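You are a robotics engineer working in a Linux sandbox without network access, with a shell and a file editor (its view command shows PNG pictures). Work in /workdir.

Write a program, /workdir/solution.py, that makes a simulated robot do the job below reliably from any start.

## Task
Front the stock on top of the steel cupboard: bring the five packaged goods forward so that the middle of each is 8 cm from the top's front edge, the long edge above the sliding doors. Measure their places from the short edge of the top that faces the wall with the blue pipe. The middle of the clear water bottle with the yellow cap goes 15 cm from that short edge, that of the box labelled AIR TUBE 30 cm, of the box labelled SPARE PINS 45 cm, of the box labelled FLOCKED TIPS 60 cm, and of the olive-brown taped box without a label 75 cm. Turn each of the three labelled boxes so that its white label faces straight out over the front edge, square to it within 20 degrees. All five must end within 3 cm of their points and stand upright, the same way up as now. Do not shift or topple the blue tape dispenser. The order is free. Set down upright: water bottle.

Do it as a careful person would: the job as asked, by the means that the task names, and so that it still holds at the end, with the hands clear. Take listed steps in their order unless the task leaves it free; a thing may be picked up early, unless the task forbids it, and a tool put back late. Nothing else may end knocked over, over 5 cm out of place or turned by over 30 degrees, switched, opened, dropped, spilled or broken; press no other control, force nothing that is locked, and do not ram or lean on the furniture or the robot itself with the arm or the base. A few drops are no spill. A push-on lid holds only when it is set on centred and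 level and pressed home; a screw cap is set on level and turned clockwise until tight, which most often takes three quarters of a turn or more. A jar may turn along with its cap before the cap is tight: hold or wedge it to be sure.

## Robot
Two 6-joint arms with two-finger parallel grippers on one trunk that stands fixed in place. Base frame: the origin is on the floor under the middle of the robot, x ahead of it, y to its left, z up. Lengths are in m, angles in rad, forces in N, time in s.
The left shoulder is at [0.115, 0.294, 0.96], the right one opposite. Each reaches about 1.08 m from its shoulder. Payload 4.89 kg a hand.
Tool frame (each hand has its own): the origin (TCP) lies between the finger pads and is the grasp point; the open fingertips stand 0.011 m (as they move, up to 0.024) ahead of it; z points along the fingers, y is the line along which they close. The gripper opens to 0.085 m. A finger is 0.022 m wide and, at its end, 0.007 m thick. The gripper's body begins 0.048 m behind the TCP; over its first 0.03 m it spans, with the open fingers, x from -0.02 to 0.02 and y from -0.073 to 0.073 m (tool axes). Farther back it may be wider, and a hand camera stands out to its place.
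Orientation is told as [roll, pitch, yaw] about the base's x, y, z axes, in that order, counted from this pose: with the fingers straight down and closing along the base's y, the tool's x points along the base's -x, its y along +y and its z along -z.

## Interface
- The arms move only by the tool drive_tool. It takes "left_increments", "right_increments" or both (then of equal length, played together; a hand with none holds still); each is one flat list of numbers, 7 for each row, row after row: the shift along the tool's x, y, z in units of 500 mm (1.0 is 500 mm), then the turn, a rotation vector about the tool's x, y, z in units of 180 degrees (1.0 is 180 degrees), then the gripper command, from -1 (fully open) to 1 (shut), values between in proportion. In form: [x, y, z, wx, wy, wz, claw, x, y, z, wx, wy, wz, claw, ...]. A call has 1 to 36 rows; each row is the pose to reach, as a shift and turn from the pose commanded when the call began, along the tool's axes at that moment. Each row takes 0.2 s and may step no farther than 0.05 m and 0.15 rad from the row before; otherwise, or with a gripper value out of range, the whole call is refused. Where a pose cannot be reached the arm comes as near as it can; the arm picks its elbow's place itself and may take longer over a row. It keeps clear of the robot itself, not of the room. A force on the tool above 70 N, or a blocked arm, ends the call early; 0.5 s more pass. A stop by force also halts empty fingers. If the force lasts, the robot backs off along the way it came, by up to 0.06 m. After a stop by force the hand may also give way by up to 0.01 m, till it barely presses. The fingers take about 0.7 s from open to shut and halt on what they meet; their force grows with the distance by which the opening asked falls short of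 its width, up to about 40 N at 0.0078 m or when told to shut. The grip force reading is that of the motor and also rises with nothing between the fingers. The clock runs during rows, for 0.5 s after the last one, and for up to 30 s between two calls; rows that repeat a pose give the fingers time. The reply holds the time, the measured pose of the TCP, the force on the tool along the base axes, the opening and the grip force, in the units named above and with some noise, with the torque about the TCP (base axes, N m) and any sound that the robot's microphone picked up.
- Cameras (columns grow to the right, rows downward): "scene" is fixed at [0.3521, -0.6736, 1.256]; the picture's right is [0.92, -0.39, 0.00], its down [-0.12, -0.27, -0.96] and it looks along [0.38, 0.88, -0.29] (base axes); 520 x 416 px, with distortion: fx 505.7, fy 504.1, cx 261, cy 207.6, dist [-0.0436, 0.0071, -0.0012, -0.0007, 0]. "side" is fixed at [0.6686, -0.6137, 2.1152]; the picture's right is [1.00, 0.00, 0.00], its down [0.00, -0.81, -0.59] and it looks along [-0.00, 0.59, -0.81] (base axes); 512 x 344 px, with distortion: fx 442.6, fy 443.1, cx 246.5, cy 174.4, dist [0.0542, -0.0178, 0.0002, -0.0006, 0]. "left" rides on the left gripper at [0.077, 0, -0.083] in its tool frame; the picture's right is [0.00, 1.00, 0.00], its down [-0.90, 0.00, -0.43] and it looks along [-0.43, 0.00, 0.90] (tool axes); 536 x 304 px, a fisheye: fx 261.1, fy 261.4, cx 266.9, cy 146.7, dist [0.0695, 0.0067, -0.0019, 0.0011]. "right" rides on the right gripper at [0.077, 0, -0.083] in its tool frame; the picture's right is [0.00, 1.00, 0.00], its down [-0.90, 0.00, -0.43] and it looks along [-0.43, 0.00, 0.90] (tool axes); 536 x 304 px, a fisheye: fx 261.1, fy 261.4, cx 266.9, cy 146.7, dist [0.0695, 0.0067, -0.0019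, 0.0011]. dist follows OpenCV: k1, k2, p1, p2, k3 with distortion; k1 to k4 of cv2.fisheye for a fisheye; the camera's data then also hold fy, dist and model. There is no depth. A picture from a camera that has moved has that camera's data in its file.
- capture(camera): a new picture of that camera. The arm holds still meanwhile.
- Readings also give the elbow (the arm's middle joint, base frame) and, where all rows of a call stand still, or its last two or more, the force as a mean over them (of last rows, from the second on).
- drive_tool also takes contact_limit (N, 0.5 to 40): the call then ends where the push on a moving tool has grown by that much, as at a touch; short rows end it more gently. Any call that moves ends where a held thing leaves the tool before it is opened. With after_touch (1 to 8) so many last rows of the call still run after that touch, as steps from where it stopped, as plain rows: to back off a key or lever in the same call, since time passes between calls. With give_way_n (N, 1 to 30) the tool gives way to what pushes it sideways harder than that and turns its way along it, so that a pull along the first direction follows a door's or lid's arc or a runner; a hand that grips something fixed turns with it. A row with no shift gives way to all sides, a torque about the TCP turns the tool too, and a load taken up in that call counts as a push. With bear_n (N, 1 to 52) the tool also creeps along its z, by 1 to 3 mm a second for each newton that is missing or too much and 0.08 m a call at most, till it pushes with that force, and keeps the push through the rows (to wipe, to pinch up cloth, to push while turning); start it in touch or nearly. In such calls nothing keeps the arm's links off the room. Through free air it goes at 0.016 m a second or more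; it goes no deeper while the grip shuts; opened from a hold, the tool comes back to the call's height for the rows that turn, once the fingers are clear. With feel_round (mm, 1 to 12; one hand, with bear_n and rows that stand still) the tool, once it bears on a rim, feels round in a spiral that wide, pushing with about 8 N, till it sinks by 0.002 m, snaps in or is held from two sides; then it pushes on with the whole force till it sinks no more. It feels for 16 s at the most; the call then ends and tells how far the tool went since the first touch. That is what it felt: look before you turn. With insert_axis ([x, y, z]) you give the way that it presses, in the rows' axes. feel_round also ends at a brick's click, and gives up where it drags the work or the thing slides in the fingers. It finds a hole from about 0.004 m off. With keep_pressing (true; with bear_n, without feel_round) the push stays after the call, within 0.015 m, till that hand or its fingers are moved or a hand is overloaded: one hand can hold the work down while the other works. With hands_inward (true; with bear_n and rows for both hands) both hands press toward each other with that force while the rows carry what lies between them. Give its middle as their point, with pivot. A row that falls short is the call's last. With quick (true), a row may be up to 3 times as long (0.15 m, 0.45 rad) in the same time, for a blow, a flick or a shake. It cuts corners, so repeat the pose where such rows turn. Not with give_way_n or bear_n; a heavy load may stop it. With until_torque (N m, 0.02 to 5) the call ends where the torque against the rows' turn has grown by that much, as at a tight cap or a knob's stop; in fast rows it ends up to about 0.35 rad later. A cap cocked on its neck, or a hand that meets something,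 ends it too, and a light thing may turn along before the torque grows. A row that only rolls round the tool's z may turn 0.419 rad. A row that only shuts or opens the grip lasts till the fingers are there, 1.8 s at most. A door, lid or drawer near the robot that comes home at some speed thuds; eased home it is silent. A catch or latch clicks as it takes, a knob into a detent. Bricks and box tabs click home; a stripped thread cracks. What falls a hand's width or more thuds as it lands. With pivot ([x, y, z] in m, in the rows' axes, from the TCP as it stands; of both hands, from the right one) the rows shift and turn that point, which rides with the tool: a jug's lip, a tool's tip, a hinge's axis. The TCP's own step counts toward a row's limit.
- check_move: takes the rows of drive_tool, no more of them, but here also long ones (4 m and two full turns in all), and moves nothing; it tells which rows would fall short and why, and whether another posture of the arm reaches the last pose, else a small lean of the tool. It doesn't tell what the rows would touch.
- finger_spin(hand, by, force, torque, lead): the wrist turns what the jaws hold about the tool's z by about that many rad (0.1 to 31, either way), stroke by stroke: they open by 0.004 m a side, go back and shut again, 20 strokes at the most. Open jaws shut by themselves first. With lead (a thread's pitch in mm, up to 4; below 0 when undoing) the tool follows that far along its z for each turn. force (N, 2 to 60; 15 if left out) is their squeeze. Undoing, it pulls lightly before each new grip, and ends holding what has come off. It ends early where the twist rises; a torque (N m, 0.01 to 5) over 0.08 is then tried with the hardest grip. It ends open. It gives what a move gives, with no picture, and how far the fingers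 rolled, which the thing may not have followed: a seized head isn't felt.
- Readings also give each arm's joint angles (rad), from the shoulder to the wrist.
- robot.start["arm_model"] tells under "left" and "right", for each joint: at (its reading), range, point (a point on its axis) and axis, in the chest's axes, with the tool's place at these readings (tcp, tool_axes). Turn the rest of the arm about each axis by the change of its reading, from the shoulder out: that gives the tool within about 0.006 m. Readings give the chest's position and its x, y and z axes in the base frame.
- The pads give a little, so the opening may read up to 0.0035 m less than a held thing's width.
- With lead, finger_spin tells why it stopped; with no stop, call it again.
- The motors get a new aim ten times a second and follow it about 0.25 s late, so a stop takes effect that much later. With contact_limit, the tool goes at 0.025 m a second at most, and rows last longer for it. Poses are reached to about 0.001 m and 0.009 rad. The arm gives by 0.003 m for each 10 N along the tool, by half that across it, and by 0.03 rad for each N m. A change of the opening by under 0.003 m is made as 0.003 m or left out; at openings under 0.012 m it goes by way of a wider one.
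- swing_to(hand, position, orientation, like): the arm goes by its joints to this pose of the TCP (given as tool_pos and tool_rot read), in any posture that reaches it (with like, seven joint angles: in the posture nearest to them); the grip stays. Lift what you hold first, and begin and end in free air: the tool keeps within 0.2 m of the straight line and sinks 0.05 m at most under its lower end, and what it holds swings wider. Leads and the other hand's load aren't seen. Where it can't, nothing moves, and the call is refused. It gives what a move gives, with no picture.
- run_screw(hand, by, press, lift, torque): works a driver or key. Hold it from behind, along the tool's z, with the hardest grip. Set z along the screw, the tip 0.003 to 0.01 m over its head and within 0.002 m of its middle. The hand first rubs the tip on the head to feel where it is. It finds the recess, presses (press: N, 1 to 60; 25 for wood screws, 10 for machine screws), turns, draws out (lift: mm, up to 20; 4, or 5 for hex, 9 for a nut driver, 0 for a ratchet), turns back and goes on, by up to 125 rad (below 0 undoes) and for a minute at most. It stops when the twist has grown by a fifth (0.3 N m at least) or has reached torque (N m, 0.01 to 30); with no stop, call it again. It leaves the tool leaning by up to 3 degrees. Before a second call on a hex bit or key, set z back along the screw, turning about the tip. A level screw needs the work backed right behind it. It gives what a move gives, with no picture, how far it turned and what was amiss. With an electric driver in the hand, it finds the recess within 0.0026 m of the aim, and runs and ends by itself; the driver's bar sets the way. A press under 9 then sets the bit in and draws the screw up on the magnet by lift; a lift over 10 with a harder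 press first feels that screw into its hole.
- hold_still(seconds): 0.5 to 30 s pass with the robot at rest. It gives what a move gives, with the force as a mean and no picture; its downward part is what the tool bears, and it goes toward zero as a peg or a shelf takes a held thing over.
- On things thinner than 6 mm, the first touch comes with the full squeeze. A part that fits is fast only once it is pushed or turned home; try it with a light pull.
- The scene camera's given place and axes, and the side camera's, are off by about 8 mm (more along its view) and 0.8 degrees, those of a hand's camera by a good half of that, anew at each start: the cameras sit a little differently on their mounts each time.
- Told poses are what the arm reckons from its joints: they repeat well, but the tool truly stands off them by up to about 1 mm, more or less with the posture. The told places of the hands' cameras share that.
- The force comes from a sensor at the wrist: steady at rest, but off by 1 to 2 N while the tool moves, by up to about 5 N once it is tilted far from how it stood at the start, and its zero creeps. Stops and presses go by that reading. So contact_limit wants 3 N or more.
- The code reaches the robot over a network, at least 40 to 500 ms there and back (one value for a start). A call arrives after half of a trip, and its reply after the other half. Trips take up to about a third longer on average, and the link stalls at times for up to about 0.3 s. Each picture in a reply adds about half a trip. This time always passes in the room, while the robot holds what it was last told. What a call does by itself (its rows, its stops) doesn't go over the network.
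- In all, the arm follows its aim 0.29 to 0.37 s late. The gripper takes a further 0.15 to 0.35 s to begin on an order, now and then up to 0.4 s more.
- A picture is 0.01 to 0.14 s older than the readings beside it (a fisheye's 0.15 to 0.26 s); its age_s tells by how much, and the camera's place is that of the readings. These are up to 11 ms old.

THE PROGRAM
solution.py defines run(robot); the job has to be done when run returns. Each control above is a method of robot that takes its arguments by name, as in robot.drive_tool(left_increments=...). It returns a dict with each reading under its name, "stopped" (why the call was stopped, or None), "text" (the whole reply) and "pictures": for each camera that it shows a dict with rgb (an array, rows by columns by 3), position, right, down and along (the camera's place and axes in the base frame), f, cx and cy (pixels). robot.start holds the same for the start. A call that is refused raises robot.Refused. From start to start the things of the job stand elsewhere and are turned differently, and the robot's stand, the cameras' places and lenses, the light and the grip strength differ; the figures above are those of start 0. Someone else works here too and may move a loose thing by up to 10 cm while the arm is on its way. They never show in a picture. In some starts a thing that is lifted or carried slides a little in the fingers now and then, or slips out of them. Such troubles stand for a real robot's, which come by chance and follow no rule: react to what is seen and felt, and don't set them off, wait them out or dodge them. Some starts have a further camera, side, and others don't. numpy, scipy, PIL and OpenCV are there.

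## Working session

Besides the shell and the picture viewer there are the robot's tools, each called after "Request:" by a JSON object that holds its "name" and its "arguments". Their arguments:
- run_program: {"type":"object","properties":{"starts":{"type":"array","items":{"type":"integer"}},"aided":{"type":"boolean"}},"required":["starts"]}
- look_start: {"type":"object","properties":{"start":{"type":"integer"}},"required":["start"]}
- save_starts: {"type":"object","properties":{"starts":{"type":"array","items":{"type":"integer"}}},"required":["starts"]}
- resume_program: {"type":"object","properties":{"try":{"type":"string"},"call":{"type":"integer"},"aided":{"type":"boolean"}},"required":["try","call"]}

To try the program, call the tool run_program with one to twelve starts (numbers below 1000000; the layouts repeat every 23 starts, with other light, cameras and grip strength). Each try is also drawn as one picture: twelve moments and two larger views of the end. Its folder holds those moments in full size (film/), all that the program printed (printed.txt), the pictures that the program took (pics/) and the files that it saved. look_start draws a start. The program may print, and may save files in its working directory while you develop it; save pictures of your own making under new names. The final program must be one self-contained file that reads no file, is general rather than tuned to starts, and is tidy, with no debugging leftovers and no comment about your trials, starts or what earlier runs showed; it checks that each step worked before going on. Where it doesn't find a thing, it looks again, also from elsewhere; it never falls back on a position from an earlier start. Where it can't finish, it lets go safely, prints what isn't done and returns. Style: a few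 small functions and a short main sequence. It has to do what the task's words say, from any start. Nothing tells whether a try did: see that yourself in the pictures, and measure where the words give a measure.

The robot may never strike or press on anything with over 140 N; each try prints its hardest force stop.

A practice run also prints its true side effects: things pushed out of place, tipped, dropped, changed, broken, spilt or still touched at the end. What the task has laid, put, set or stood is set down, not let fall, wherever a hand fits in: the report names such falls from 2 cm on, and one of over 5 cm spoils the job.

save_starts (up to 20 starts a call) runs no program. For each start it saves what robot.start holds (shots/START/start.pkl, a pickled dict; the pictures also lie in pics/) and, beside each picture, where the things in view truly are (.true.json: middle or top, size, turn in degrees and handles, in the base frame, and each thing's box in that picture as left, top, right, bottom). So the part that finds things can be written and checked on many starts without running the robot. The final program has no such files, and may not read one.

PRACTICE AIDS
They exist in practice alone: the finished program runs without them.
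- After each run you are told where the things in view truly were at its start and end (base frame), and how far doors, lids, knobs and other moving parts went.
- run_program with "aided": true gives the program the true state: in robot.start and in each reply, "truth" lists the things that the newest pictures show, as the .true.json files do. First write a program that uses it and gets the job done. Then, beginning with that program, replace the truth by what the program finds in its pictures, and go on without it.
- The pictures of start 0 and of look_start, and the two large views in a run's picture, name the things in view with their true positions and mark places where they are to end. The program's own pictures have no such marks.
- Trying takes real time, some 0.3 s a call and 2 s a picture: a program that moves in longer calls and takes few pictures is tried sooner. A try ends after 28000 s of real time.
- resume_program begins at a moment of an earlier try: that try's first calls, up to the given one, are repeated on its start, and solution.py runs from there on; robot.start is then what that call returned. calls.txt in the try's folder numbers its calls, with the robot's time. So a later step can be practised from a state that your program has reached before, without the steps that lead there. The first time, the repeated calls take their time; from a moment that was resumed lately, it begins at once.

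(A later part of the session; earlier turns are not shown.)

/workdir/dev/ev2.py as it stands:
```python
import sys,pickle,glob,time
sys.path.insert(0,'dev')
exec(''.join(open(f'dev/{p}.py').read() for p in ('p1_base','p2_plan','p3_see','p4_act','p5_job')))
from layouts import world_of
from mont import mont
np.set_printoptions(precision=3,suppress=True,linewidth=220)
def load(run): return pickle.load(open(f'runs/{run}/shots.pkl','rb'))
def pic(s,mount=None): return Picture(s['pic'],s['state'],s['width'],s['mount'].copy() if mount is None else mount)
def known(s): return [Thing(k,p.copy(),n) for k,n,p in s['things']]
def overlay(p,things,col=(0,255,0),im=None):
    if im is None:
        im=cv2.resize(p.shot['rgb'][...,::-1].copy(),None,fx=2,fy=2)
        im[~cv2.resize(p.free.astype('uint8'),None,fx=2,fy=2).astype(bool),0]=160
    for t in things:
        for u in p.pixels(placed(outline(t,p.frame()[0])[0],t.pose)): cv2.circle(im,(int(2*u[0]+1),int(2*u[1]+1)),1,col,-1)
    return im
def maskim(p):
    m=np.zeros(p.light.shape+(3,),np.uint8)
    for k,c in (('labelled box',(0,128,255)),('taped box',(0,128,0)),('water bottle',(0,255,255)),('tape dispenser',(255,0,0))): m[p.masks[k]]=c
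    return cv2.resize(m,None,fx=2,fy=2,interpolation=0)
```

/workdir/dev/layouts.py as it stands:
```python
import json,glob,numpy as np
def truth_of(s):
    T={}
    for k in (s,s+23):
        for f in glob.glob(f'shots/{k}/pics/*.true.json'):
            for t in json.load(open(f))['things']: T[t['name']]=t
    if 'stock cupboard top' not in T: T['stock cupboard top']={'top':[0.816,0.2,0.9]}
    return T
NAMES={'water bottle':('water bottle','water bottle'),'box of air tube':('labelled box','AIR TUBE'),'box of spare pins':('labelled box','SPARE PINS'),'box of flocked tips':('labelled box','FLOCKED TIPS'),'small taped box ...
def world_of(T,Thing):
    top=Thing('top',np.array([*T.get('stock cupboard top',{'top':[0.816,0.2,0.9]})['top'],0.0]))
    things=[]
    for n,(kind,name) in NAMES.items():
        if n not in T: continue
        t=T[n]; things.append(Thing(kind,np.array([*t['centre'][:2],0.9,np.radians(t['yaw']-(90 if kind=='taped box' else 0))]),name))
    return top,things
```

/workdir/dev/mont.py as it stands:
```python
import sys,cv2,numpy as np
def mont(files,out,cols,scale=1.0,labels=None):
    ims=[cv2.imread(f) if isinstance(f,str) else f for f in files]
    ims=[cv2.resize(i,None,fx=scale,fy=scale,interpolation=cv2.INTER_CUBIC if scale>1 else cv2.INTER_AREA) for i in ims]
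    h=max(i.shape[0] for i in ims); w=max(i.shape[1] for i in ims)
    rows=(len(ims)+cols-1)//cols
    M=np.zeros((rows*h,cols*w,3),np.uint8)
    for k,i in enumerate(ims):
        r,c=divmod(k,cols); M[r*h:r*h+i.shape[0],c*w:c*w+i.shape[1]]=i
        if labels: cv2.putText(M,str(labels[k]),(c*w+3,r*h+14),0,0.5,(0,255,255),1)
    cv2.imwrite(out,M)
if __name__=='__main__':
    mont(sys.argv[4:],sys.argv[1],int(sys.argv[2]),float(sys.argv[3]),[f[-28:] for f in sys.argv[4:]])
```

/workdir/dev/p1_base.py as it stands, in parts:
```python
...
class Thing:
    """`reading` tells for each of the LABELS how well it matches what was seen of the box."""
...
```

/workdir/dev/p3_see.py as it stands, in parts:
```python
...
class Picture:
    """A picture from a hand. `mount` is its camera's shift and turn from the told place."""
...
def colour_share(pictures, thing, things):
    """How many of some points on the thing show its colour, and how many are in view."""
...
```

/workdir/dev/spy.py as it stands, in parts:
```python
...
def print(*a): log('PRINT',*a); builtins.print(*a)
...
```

Request:
{"name": "run_program", "arguments": {"starts": [100,101,102,103,104,105,106,107,108,109,110,111]}}

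```text
start 100: the program ran to its end; ended at 272 s after 145 calls; force stops 0; side effects: none; picture: runs/013_start100/film.png
truly, at the start (base frame, m): water bottle middle [0.784, 0.4, 1.006], turned 16.0 degrees; stock cupboard top top [0.816, 0.2, 0.9], turned -90.0 degrees; box of air tube middle [0.953, 0.535, 0.93], turned -125.0 degrees; box of spare pins middle [0.884, 0.221, 0.93], turned -55.0 degrees; box of flocked tips middle [0.842, 0.081, 0.93], turned -120.0 degrees; small taped box middle [0.996, 0.188, 0.925], turned 0.0 degrees; tape dispenser middle [0.96, -0.136, 0.936], turned -111.0 degrees; lid middle [0.784, 0.4, 1.11], turned 16.0 degrees
truly, at the end (base frame, m): water bottle middle [0.665, 0.499, 1.006], turned 16.0 degrees; stock cupboard top top [0.816, 0.2, 0.9], turned -90.0 degrees; box of air tube middle [0.668, 0.352, 0.93], turned -90.0 degrees; box of spare pins middle [0.67, 0.201, 0.93], turned -90.0 degrees; box of flocked tips middle [0.671, 0.054, 0.93], turned -90.0 degrees; small taped box middle [0.674, -0.101, 0.925], turned 1.0 degrees; tape dispenser middle [0.96, -0.136, 0.936], turned -111.0 degrees; lid middle [0.665, 0.499, 1.11], turned 16.0 degrees
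truly, parts that move: right stock cupboard sliding door slides from 0 (shut) to 290 (open) mm: 0 at the start, 0 to 0 on the way, 0 at the end; left stock cupboard sliding door slides from 0 (shut) to 290 (open) mm: 0 at the start, 0 to 0 on the way, 0 at the end
Done: all five goods are fronted.

start 101: the program ran to its end; ended at 289 s after 147 calls; force stops 0; side effects: none; picture: runs/013_start101/film.png
truly, at the start (base frame, m): water bottle middle [0.787, 0.512, 1.006], turned 132.0 degrees; stock cupboard top top [0.766, 0.15, 0.9], turned -90.0 degrees; box of air tube middle [0.899, 0.329, 0.93], turned -125.0 degrees; box of spare pins middle [0.939, 0.114, 0.93], turned -55.0 degrees; box of flocked tips middle [0.61, -0.101, 0.93], turned -120.0 degrees; small taped box middle [0.949, -0.075, 0.925], turned 0.0 degrees; tape dispenser middle [0.852, -0.257, 0.936], turned 3.0 degrees
truly, at the end (base frame, m): water bottle middle [0.617, 0.449, 1.006], turned 132.0 degrees; stock cupboard top top [0.766, 0.15, 0.9], turned -90.0 degrees; box of air tube middle [0.618, 0.298, 0.93], turned -89.0 degrees; box of spare pins middle [0.622, 0.147, 0.93], turned -90.0 degrees; box of flocked tips middle [0.623, 0.0, 0.93], turned -89.0 degrees; small taped box middle [0.624, -0.152, 0.925], turned 0.0 degrees; tape dispenser middle [0.852, -0.257, 0.936], turned 3.0 degrees; lid middle [0.617, 0.449, 1.11], turned 132.0 degrees
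truly, parts that move: right stock cupboard sliding door slides from 0 (shut) to 290 (open) mm: 0 at the start, 0 to 0 on the way, 0 at the end
Looking again: the FLOCKED TIPS has moved.
Done: all five goods are fronted.

start 102: the program ran to its end; ended at 268 s after 129 calls; force stops 0; side effects: none; picture: runs/013_start102/film.png
truly, at the start (base frame, m): water bottle middle [0.899, 0.523, 1.006], turned 66.0 degrees; stock cupboard top top [0.816, 0.2, 0.9], turned -90.0 degrees; box of air tube middle [0.75, 0.357, 0.93], turned -125.0 degrees; box of spare pins middle [0.794, 0.173, 0.93], turned -55.0 degrees; box of flocked tips middle [0.886, -0.041, 0.93], turned -120.0 degrees; small taped box middle [0.922, 0.191, 0.925], turned 0.0 degrees; tape dispenser middle [0.868, -0.193, 0.936], turned -47.0 degrees; lid middle [0.899, 0.523, 1.11], turned 66.0 degrees
truly, at the end (base frame, m): water bottle middle [0.669, 0.499, 1.006], turned 67.0 degrees; stock cupboard top top [0.816, 0.2, 0.9], turned -90.0 degrees; box of air tube middle [0.67, 0.351, 0.93], turned -90.0 degrees; box of spare pins middle [0.671, 0.201, 0.93], turned -90.0 degrees; box of flocked tips middle [0.67, 0.054, 0.93], turned -90.0 degrees; small taped box middle [0.671, -0.101, 0.925], turned 0.0 degrees; tape dispenser middle [0.868, -0.193, 0.936], turned -47.0 degrees; lid middle [0.669, 0.499, 1.11], turned 67.0 degrees
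truly, parts that move: left stock cupboard sliding door slides from 0 (shut) to 290 (open) mm: 0 at the start, 0 to 0 on the way, 0 at the end; right stock cupboard sliding door slides from 0 (shut) to 290 (open) mm: 0 at the start, 0 to 0 on the way, 0 at the end
Done: all five goods are fronted.

start 103: the program ran to its end; ended at 255 s after 128 calls; force stops 0; side effects: none; picture: runs/013_start103/film.png
truly, at the start (base frame, m): water bottle middle [0.681, 0.4, 1.006], turned 124.0 degrees; stock cupboard top top [0.766, 0.2, 0.9], turned -90.0 degrees; box of air tube middle [0.899, 0.548, 0.93], turned -125.0 degrees; box of spare pins middle [0.806, 0.278, 0.93], turned -55.0 degrees; box of flocked tips middle [0.797, 0.121, 0.93], turned -120.0 degrees; small taped box middle [0.93, -0.005, 0.925], turned 0.0 degrees; tape dispenser middle [0.881, -0.206, 0.936], turned -6.0 degrees; lid middle [0.681, 0.4, 1.11], turned 124.0 degrees
truly, at the end (base frame, m): water bottle middle [0.618, 0.503, 1.006], turned 124.0 degrees; stock cupboard top top [0.766, 0.2, 0.9], turned -90.0 degrees; box of air tube middle [0.617, 0.353, 0.93], turned -90.0 degrees; box of spare pins middle [0.62, 0.201, 0.93], turned -89.0 degrees; box of flocked tips middle [0.621, 0.059, 0.93], turned -90.0 degrees; small taped box middle [0.621, -0.089, 0.925], turned 0.0 degrees; tape dispenser middle [0.881, -0.206, 0.936], turned -6.0 degrees; lid middle [0.618, 0.503, 1.11], turned 124.0 degrees
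truly, parts that move: right stock cupboard sliding door slides from 0 (shut) to 290 (open) mm: 0 at the start, 0 to 0 on the way, 0 at the end; left stock cupboard sliding door slides from 0 (shut) to 290 (open) mm: 0 at the start, 0 to 0 on the way, 0 at the end
Done: all five goods are fronted.

start 104: the program ran to its end; ended at 283 s after 137 calls; force stops 0; side effects: none; picture: runs/013_start104/film.png
truly, at the start (base frame, m): water bottle middle [0.937, 0.569, 1.006], turned -42.0 degrees; stock cupboard top top [0.766, 0.25, 0.9], turned -90.0 degrees; box of air tube middle [0.763, 0.599, 0.93], turned -125.0 degrees; box of spare pins middle [0.921, 0.219, 0.93], turned -55.0 degrees; box of flocked tips middle [0.771, 0.217, 0.93], turned -120.0 degrees; small taped box middle [0.925, 0.361, 0.925], turned 0.0 degrees; tape dispenser middle [0.886, -0.102, 0.936], turned 180.0 degrees
truly, at the end (base frame, m): water bottle middle [0.615, 0.552, 1.006], turned -42.0 degrees; stock cupboard top top [0.766, 0.25, 0.9], turned -90.0 degrees; box of air tube middle [0.618, 0.416, 0.93], turned -91.0 degrees; box of spare pins middle [0.62, 0.24, 0.93], turned -89.0 degrees; box of flocked tips middle [0.622, 0.099, 0.93], turned -89.0 degrees; small taped box middle [0.623, -0.051, 0.925], turned 1.0 degrees; tape dispenser middle [0.886, -0.102, 0.936], turned 180.0 degrees; lid middle [0.615, 0.552, 1.11], turned -42.0 degrees
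truly, parts that move: right stock cupboard sliding door slides from 0 (shut) to 290 (open) mm: 0 at the start, 0 to 0 on the way, 0 at the end; left stock cupboard sliding door slides from 0 (shut) to 290 (open) mm: 0 at the start, 0 to 0 on the way, 0 at the end
Done: all five goods are fronted.

start 105: the program ran to its end; ended at 256 s after 129 calls; force stops 0; side effects: none; picture: runs/013_start105/film.png
truly, at the start (base frame, m): water bottle middle [0.639, 0.386, 1.006], turned -75.0 degrees; stock cupboard top top [0.766, 0.2, 0.9], turned -90.0 degrees; box of air tube middle [0.827, 0.4, 0.93], turned -125.0 degrees; box of spare pins middle [0.818, 0.256, 0.93], turned -55.0 degrees; box of flocked tips middle [0.761, 0.008, 0.93], turned -120.0 degrees; small taped box middle [0.948, 0.201, 0.925], turned 0.0 degrees; tape dispenser middle [0.881, -0.015, 0.936], turned 103.0 degrees; lid middle [0.639, 0.386, 1.11], turned -75.0 degrees
truly, at the end (base frame, m): water bottle middle [0.62, 0.503, 1.006], turned -75.0 degrees; stock cupboard top top [0.766, 0.2, 0.9], turned -90.0 degrees; box of air tube middle [0.621, 0.351, 0.93], turned -89.0 degrees; box of spare pins middle [0.623, 0.2, 0.93], turned -89.0 degrees; box of flocked tips middle [0.624, 0.05, 0.93], turned -90.0 degrees; small taped box middle [0.625, -0.1, 0.925], turned 0.0 degrees; tape dispenser middle [0.881, -0.015, 0.936], turned 103.0 degrees; lid middle [0.62, 0.503, 1.11], turned -75.0 degrees
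truly, parts that move: left stock cupboard sliding door slides from 0 (shut) to 290 (open) mm: 0 at the start, 0 to 0 on the way, 0 at the end; right stock cupboard sliding door slides from 0 (shut) to 290 (open) mm: 0 at the start, 0 to 0 on the way, 0 at the end
Done: all five goods are fronted.

start 106: the program ran to its end; ended at 263 s after 137 calls; force stops 0; side effects: none; picture: runs/013_start106/film.png
truly, at the start (base frame, m): water bottle middle [0.949, 0.329, 1.006], turned -84.0 degrees; box of air tube middle [0.831, 0.299, 0.93], turned -125.0 degrees; box of spare pins middle [0.703, 0.161, 0.93], turned -55.0 degrees; box of flocked tips middle [0.655, -0.159, 0.93], turned -120.0 degrees; small taped box middle [0.942, 0.028, 0.925], turned 0.0 degrees; tape dispenser middle [0.877, -0.214, 0.936], turned 8.0 degrees
truly, at the end (base frame, m): water bottle middle [0.612, 0.449, 1.006], turned -83.0 degrees; stock cupboard top top [0.766, 0.15, 0.9], turned -90.0 degrees; box of air tube middle [0.62, 0.299, 0.93], turned -90.0 degrees; box of spare pins middle [0.621, 0.154, 0.93], turned -90.0 degrees; box of flocked tips middle [0.621, -0.002, 0.93], turned -90.0 degrees; small taped box middle [0.621, -0.152, 0.925], turned 0.0 degrees; tape dispenser middle [0.877, -0.214, 0.936], turned 8.0 degrees; lid middle [0.612, 0.449, 1.11], turned -83.0 degrees
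truly, parts that move: right stock cupboard sliding door slides from 0 (shut) to 290 (open) mm: 0 at the start, 0 to 0 on the way, 0 at the end; left stock cupboard sliding door slides from 0 (shut) to 290 (open) mm: 0 at the start, 0 to 0 on the way, 0 at the end
Done: all five goods are fronted.

start 107: the program ran to its end; ended at 272 s after 122 calls; force stops 0; side effects: none; picture: runs/013_start107/film.png
truly, at the start (base frame, m): water bottle middle [0.716, 0.447, 1.006], turned -135.0 degrees; stock cupboard top top [0.766, 0.25, 0.9], turned -90.0 degrees; box of air tube middle [0.881, 0.633, 0.93], turned -125.0 degrees; box of spare pins middle [0.926, 0.262, 0.93], turned -55.0 degrees; box of flocked tips middle [0.778, 0.125, 0.93], turned -120.0 degrees; small taped box middle [0.815, -0.015, 0.925], turned 0.0 degrees; tape dispenser middle [0.768, -0.152, 0.936], turned 27.0 degrees; lid middle [0.716, 0.447, 1.11], turned -135.0 degrees
truly, at the end (base frame, m): water bottle middle [0.618, 0.549, 1.006], turned -134.0 degrees; stock cupboard top top [0.766, 0.25, 0.9], turned -90.0 degrees; box of air tube middle [0.618, 0.404, 0.93], turned -90.0 degrees; box of spare pins middle [0.62, 0.245, 0.93], turned -89.0 degrees; box of flocked tips middle [0.621, 0.1, 0.93], turned -90.0 degrees; small taped box middle [0.623, -0.052, 0.925], turned 1.0 degrees; tape dispenser middle [0.768, -0.152, 0.936], turned 27.0 degrees; lid middle [0.618, 0.549, 1.11], turned -134.0 degrees
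truly, parts that move: right stock cupboard sliding door slides from 0 (shut) to 290 (open) mm: 0 at the start, 0 to 0 on the way, 0 at the end; left stock cupboard sliding door slides from 0 (shut) to 290 (open) mm: 0 at the start, 0 to 0 on the way, 0 at the end
Done: all five goods are fronted.

start 108: the program ran to its end; ended at 272 s after 138 calls; force stops 0; side effects: none; picture: runs/013_start108/film.png
truly, at the start (base frame, m): water bottle middle [0.952, 0.554, 1.006], turned -150.0 degrees; stock cupboard top top [0.766, 0.25, 0.9], turned -90.0 degrees; box of air tube middle [0.935, 0.412, 0.93], turned -125.0 degrees; box of spare pins middle [0.799, 0.286, 0.93], turned -55.0 degrees; box of flocked tips middle [0.776, 0.006, 0.93], turned -120.0 degrees; small taped box middle [0.904, 0.111, 0.925], turned 0.0 degrees; tape dispenser middle [0.865, -0.107, 0.936], turned -1.0 degrees
truly, at the end (base frame, m): water bottle middle [0.616, 0.548, 1.006], turned -151.0 degrees; stock cupboard top top [0.766, 0.25, 0.9], turned -90.0 degrees; box of air tube middle [0.619, 0.4, 0.93], turned -90.0 degrees; box of spare pins middle [0.619, 0.248, 0.93], turned -89.0 degrees; box of flocked tips middle [0.621, 0.098, 0.93], turned -90.0 degrees; small taped box middle [0.623, -0.052, 0.925], turned 1.0 degrees; tape dispenser middle [0.865, -0.107, 0.936], turned -1.0 degrees; lid middle [0.616, 0.548, 1.11], turned -151.0 degrees
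truly, parts that move: right stock cupboard sliding door slides from 0 (shut) to 290 (open) mm: 0 at the start, 0 to 0 on the way, 0 at the end; left stock cupboard sliding door slides from 0 (shut) to 290 (open) mm: 0 at the start, 0 to 0 on the way, 0 at the end
Looking again: the tape dispenser has moved.
Done: all five goods are fronted.

start 109: the program ran to its end; ended at 217 s after 115 calls; force stops 0; side effects: none; picture: runs/013_start109/film.png
truly, at the start (base frame, m): water bottle middle [0.661, 0.379, 1.006], turned -74.0 degrees; stock cupboard top top [0.766, 0.15, 0.9], turned -90.0 degrees; box of air tube middle [0.935, 0.398, 0.93], turned -125.0 degrees; box of spare pins middle [0.936, 0.183, 0.93], turned -55.0 degrees; box of flocked tips middle [0.638, -0.107, 0.93], turned -120.0 degrees; small taped box middle [0.785, 0.05, 0.925], turned 0.0 degrees; tape dispenser middle [0.921, -0.136, 0.936], turned 89.0 degrees; lid middle [0.661, 0.379, 1.11], turned -74.0 degrees
truly, at the end (base frame, m): water bottle middle [0.619, 0.45, 1.006], turned -74.0 degrees; stock cupboard top top [0.766, 0.15, 0.9], turned -90.0 degrees; box of air tube middle [0.619, 0.303, 0.93], turned -90.0 degrees; box of spare pins middle [0.621, 0.147, 0.93], turned -89.0 degrees; box of flocked tips middle [0.622, 0.001, 0.93], turned -89.0 degrees; small taped box middle [0.624, -0.149, 0.925], turned 1.0 degrees; tape dispenser middle [0.921, -0.136, 0.936], turned 89.0 degrees; lid middle [0.619, 0.45, 1.11], turned -74.0 degrees
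truly, parts that move: right stock cupboard sliding door slides from 0 (shut) to 290 (open) mm: 0 at the start, 0 to 0 on the way, 0 at the end; left stock cupboard sliding door slides from 0 (shut) to 290 (open) mm: 0 at the start, 0 to 0 on the way, 0 at the end
Done: all five goods are fronted.

start 110: the program ran to its end; ended at 300 s after 145 calls; force stops 0; side effects: none; picture: runs/013_start110/film.png
truly, at the start (base frame, m): water bottle middle [0.928, 0.566, 1.006], turned -62.0 degrees; stock cupboard top top [0.766, 0.15, 0.9], turned -90.0 degrees; box of air tube middle [0.828, 0.402, 0.93], turned -125.0 degrees; box of spare pins middle [0.722, 0.155, 0.93], turned -55.0 degrees; box of flocked tips middle [0.76, -0.038, 0.93], turned -120.0 degrees; small taped box middle [0.951, -0.028, 0.925], turned 0.0 degrees; tape dispenser middle [0.808, -0.203, 0.936], turned 64.0 degrees
truly, at the end (base frame, m): water bottle middle [0.614, 0.448, 1.006], turned -63.0 degrees; stock cupboard top top [0.766, 0.15, 0.9], turned -90.0 degrees; box of air tube middle [0.622, 0.3, 0.93], turned -90.0 degrees; box of spare pins middle [0.622, 0.153, 0.93], turned -90.0 degrees; box of flocked tips middle [0.622, 0.0, 0.93], turned -91.0 degrees; small taped box middle [0.622, -0.151, 0.925], turned 0.0 degrees; tape dispenser middle [0.808, -0.203, 0.936], turned 64.0 degrees; lid middle [0.614, 0.448, 1.11], turned -63.0 degrees
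truly, parts that move: right stock cupboard sliding door slides from 0 (shut) to 290 (open) mm: 0 at the start, 0 to 0 on the way, 0 at the end; left stock cupboard sliding door slides from 0 (shut) to 290 (open) mm: 0 at the start, 0 to 0 on the way, 0 at the end
Done: all five goods are fronted.

start 111: the program ran to its end; ended at 250 s after 130 calls; force stops 0; side effects: none; picture: runs/013_start111/film.png
truly, at the start (base frame, m): water bottle middle [0.8, 0.671, 1.006], turned -86.0 degrees; box of air tube middle [0.904, 0.417, 0.93], turned -125.0 degrees; box of spare pins middle [0.764, 0.275, 0.93], turned -55.0 degrees; box of flocked tips middle [0.773, -0.055, 0.93], turned -120.0 degrees; small taped box middle [0.926, 0.116, 0.925], turned 0.0 degrees; tape dispenser middle [0.919, -0.118, 0.936], turned 60.0 degrees; lid middle [0.8, 0.671, 1.11], turned -86.0 degrees
truly, at the end (base frame, m): water bottle middle [0.613, 0.551, 1.006], turned -86.0 degrees; stock cupboard top top [0.766, 0.25, 0.9], turned -90.0 degrees; box of air tube middle [0.621, 0.397, 0.93], turned -89.0 degrees; box of spare pins middle [0.622, 0.25, 0.93], turned -90.0 degrees; box of flocked tips middle [0.623, 0.1, 0.93], turned -89.0 degrees; small taped box middle [0.624, -0.05, 0.925], turned -1.0 degrees; tape dispenser middle [0.919, -0.118, 0.936], turned 60.0 degrees; lid middle [0.613, 0.551, 1.11], turned -86.0 degrees
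truly, parts that move: right stock cupboard sliding door slides from 0 (shut) to 290 (open) mm: 0 at the start, 0 to 0 on the way, 0 at the end; left stock cupboard sliding door slides from 0 (shut) to 290 (open) mm: 0 at the start, 0 to 0 on the way, 0 at the end
Done: all five goods are fronted.
```

```bash
cd /workdir; ls runs/013_start108/pics | grep png | tr '\n' ' '; head -c 1500 runs/013_start108/calls.txt; echo; cut -c1-90 runs/013_start108/calls.txt | awk '{print $1,$2,$3,$4,$5}' | tr '\n' ';' | cut -c1-5000
```

```text
000_left.png 000_right.png 000_scene.png 000_side.png 005_right.png 008_right.png 010_right.png 013_right.png 015_right.png 019_left.png 021_left.png 024_left.png 026_left.png 029_left.png 031_left.png 034_left.png 036_left.png 040_left.png 050_left.png 052_left.png 055_left.png 057_left.png 060_left.png 063_left.png 066_left.png 068_left.png 071_left.png 074_left.png 076_left.png 080_left.png 090_left.png 092_left.png 094_left.png 097_left.png 099_left.png 101_left.png 105_left.png 115_left.png 118_left.png 120_left.png 122_left.png 126_left.png 135_left.png 138_left.png 140_left.png 142_left.png 145_left.png 147_left.png 150_left.png 159_left.png 161_left.png 164_left.png 166_left.png 1 2.1 s drive_tool
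2 5.5 s drive_tool
3 9.6 s drive_tool
4 9.6 s capture
5 11.8 s drive_tool
6 11.8 s capture
7 14.6 s drive_tool
8 14.6 s capture
9 17.9 s drive_tool
10 18.0 s capture
11 21.1 s drive_tool
12 21.1 s capture
13 24.9 s drive_tool
14 27.5 s drive_tool
15 27.6 s capture
16 29.7 s drive_tool
17 29.8 s capture
18 32.9 s drive_tool
19 32.9 s capture
20 36.8 s drive_tool
21 36.9 s capture
22 40.2 s drive_tool
23 40.2 s capture
24 43.5 s drive_tool
25 43.6 s capture
26 51.2 s drive_tool
27 51.3 s capture
28 52.9 s drive_tool
29 52.9 s capture
30 54.1 s drive_tool
31 59.0 s drive_tool
32 59.0 s capture
33 60.4 s drive_tool
34 61.8 s drive_tool
35 64.7 s drive_tool
36 65.8 s drive_tool
37 67.3 s drive_tool
38 69.0 s drive_tool
39 72.6 s drive_tool
40 72.7 s capture
41 74.8 s drive_tool
42 74.8 s capture
43 78.4 s drive_tool
44 78.5 s capture
45 82.8 s drive_tool
46 82.9 s capture
47 89.4 s drive_tool
48 89.5 s capture
49 90.6 s drive_tool
50 93.9 s drive_tool
51 94.0 s capture
52 96.1 s drive_tool
53 96.1 s capture
54 99.7 s drive_tool
55 99.7 s capture
56 104.0 s drive_tool
57 104.1 s capture
58 109.9 s drive_tool
59 109.9 s capture
60 111.5 s drive_tool
61 111.6 s capture
62 112.8 s drive_tool
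63 117.6 s drive_tool
64 117.7 s capture
65 119.4 s drive_tool
66 120.9 s drive_tool
67 123.8 s drive_tool
68 124.8 s drive_tool
69 126.1 s drive_tool
70 127.8 s drive_tool
71 131.4 s drive_tool
72 131.4 s capture
73 133.6 s drive_tool
74 133.6 s capture
75 137.2 s drive_tool
76
1 2.1 s drive_tool ;2 5.5 s drive_tool ;3 9.6 s drive_tool ;4 9.6 s capture ;5 11.8 s drive_tool ;6 11.8 s capture ;7 14.6 s drive_tool ;8 14.6 s capture ;9 17.9 s drive_tool ;10 18.0 s capture ;11 21.1 s drive_tool ;12 21.1 s capture ;13 24.9 s drive_tool ;14 27.5 s drive_tool ;15 27.6 s capture ;16 29.7 s drive_tool ;17 29.8 s capture ;18 32.9 s drive_tool ;19 32.9 s capture ;20 36.8 s drive_tool ;21 36.9 s capture ;22 40.2 s drive_tool ;23 40.2 s capture ;24 43.5 s drive_tool ;25 43.6 s capture ;26 51.2 s drive_tool ;27 51.3 s capture ;28 52.9 s drive_tool ;29 52.9 s capture ;30 54.1 s drive_tool ;31 59.0 s drive_tool ;32 59.0 s capture ;33 60.4 s drive_tool ;34 61.8 s drive_tool ;35 64.7 s drive_tool ;36 65.8 s drive_tool ;37 67.3 s drive_tool ;38 69.0 s drive_tool ;39 72.6 s drive_tool ;40 72.7 s capture ;41 74.8 s drive_tool ;42 74.8 s capture ;43 78.4 s drive_tool ;44 78.5 s capture ;45 82.8 s drive_tool ;46 82.9 s capture ;47 89.4 s drive_tool ;48 89.5 s capture ;49 90.6 s drive_tool ;50 93.9 s drive_tool ;51 94.0 s capture ;52 96.1 s drive_tool ;53 96.1 s capture ;54 99.7 s drive_tool ;55 99.7 s capture ;56 104.0 s drive_tool ;57 104.1 s capture ;58 109.9 s drive_tool ;59 109.9 s capture ;60 111.5 s drive_tool ;61 111.6 s capture ;62 112.8 s drive_tool ;63 117.6 s drive_tool ;64 117.7 s capture ;65 119.4 s drive_tool ;66 120.9 s drive_tool ;67 123.8 s drive_tool ;68 124.8 s drive_tool ;69 126.1 s drive_tool ;70 127.8 s drive_tool ;71 131.4 s drive_tool ;72 131.4 s capture ;73 133.6 s drive_tool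 ;74 133.6 s capture ;75 137.2 s drive_tool ;76 137.3 s capture ;77 141.7 s drive_tool ;78 141.8 s capture ;79 147.2 s drive_tool ;80 147.2 s capture ;81 148.8 s drive_tool ;82 148.9 s capture ;83 150.1 s drive_tool ;84 154.9 s drive_tool ;85 155.0 s capture ;86 157.6 s drive_tool ;87 159.0 s drive_tool ;88 173.8 s drive_tool ;89 176.4 s drive_tool ;90 178.0 s drive_tool ;91 179.7 s drive_tool ;92 182.3 s drive_tool ;93 182.4 s capture ;94 184.5 s drive_tool ;95 184.6 s capture ;96 191.7 s drive_tool ;97 191.8 s capture ;98 193.3 s drive_tool ;99 193.4 s capture ;100 194.6 s drive_tool ;101 199.6 s drive_tool ;102 199.7 s capture ;103 201.2 s drive_tool ;104 202.7 s drive_tool ;105 207.8 s drive_tool ;106 210.1 s drive_tool ;107 211.4 s drive_tool ;108 213.0 s drive_tool ;109 216.9 s drive_tool ;110 216.9 s capture ;111 219.1 s drive_tool ;112 219.1 s capture ;113 222.7 s drive_tool ;114 222.7 s capture ;115 227.0 s drive_tool ;116 227.0 s capture ;117 232.6 s drive_tool ;118 232.6 s capture ;119 234.2 s drive_tool ;120 234.2 s capture ;121 235.4 s drive_tool ;122 240.5 s drive_tool ;123 240.5 s capture ;124 242.1 s drive_tool ;125 243.6 s drive_tool ;126 248.0 s drive_tool ;127 250.7 s drive_tool ;128 251.9 s drive_tool ;129 253.6 s drive_tool ;130 257.3 s drive_tool ;131 257.3 s capture ;132 259.4 s drive_tool ;133 259.5 s capture ;134 263.1 s drive_tool ;135 263.1 s capture ;136 267.6 s drive_tool ;137 267.6 s capture ;138 271.6 s drive_tool ;
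```

View /workdir/runs/013_start108/film.png

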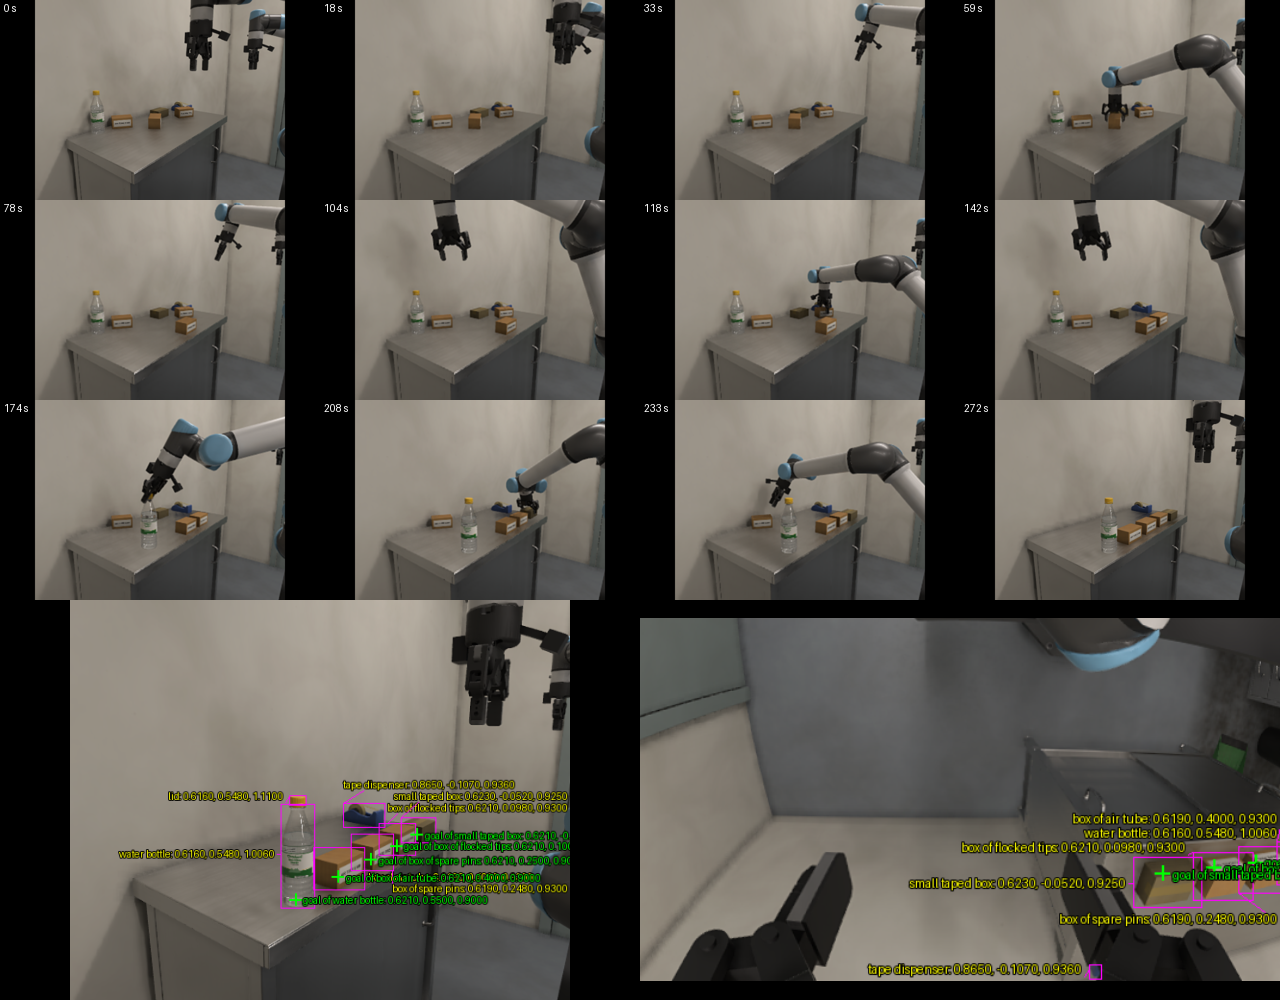

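```bash
cd /workdir; python - <<'E'
import cv2,numpy as np
P='runs/013_start108/pics/'
im=[cv2.resize(cv2.imread(P+n+'_left.png'),None,fx=1.5,fy=1.5) for n in ('052','060','066','074')]
cv2.imwrite('dev/m.png',np.vstack([np.hstack(im[:2]),np.hstack(im[2:])]))
E
```

```text
(no output)
```

View /workdir/dev/m.png

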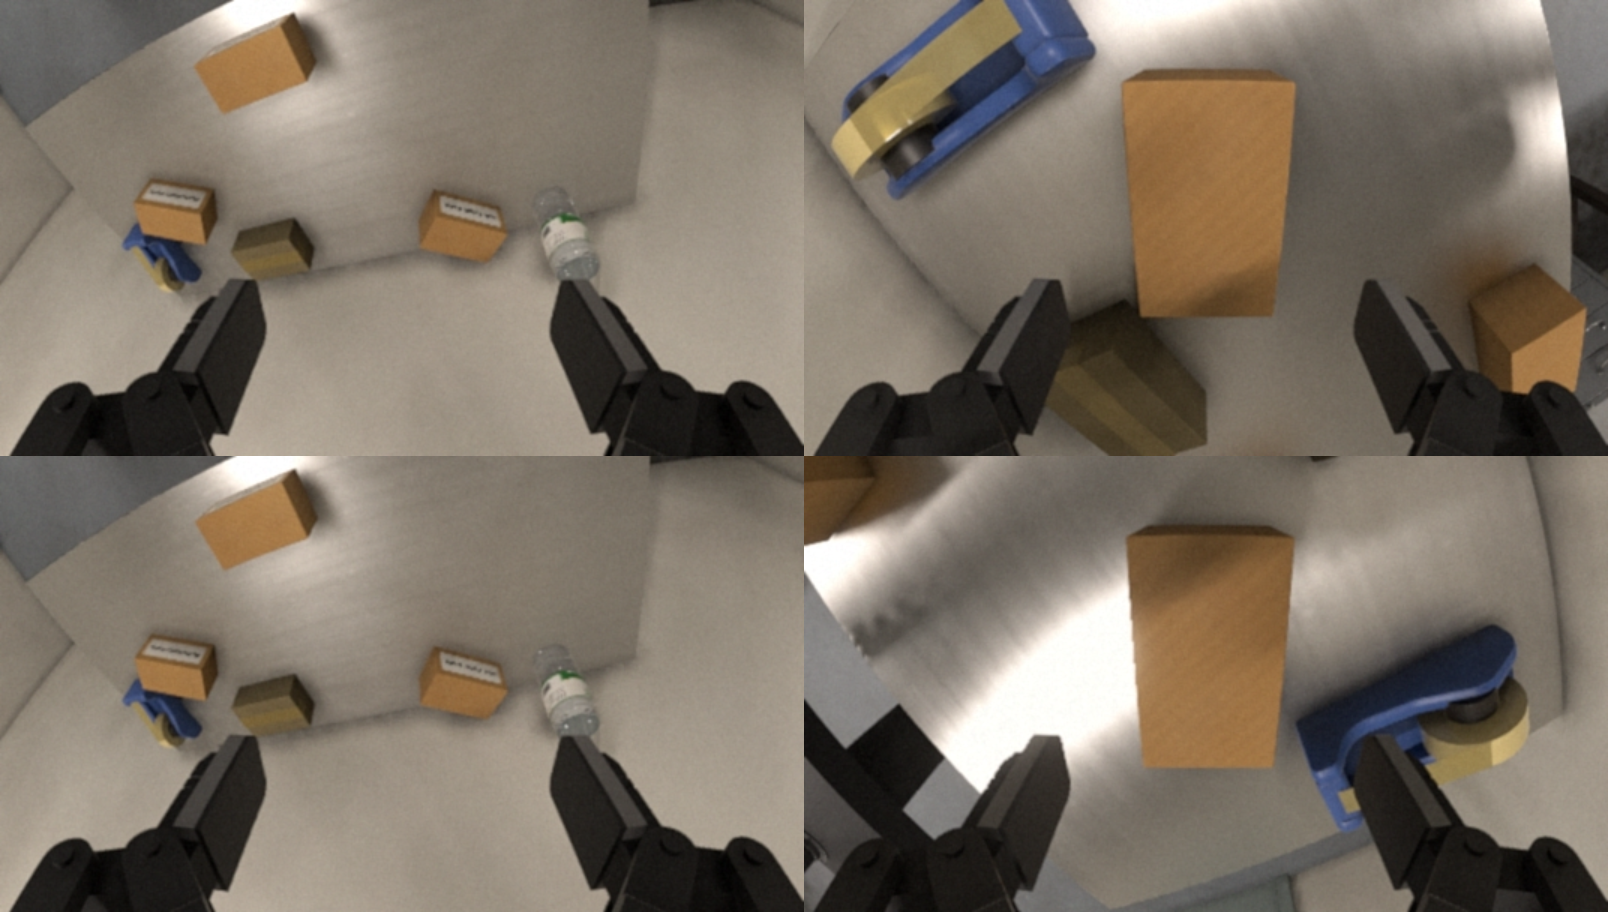

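```bash
cd /workdir; export OMP_NUM_THREADS=1 OPENBLAS_NUM_THREADS=1; cat > dev/t20.py <<'E'
from ev2 import *
import json
f='runs/013_start108/pics/060_left'; j=json.load(open(f+'.json')); print(list(j))
shot={k:np.array(v) if isinstance(v,list) else v for k,v in j.items()}; shot['rgb']=cv2.imread(f+'.png')[...,::-1]
p=Picture(shot,np.array([0.776,0.006,1.036,-2.09,0,0]),0.085,np.zeros(6))
d=Thing('tape dispenser',np.array([0.865,-0.107,0.9,-0.017]))
print('alarm picture, true pose',colour_share([p],d,[d])); cv2.imwrite('dev/m.png',np.hstack([overlay(p,[d]),maskim(p)]))
R={}
for run in sorted(glob.glob('runs/01[012]*')):
    for s in load(run[5:]):
        if not s['tag'].startswith('glance'): continue
        k=known(s); tr={t.name:t for t in world_of(s['truth'],Thing)[1]}
        if any(t.name in tr and np.hypot(*(t.pose-tr[t.name].pose)[:2])>0.025 for t in k): continue
        p=pic(s)
        for t in k:
            a,b=colour_share([p],t,k)
            if b>=6: R.setdefault(t.kind,[]).append(a/b)
for k,v in R.items(): print(k,len(v),np.sort(v)[:12].round(2))
E
python dev/t20.py
```

```text
['position', 'right', 'down', 'along', 'f', 'cx', 'cy', 'fy', 'dist', 'model', 'age_s']
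alarm picture, true pose (np.float64(7.0), np.float64(12.0))
water bottle 90 [0.67 0.92 0.92 0.92 0.92 0.92 1.   1.   1.   1.   1.   1.  ]
tape dispenser 98 [0.5  0.67 0.67 0.67 0.75 0.75 0.78 0.78 0.8  0.83 0.83 0.83]
labelled box 491 [0.67 0.67 0.67 0.67 0.67 0.67 0.75 0.75 0.75 0.75 0.78 0.8 ]
taped box 233 [0.8  0.8  0.8  0.83 0.86 0.86 0.86 0.86 0.88 0.88 0.88 0.89]
```

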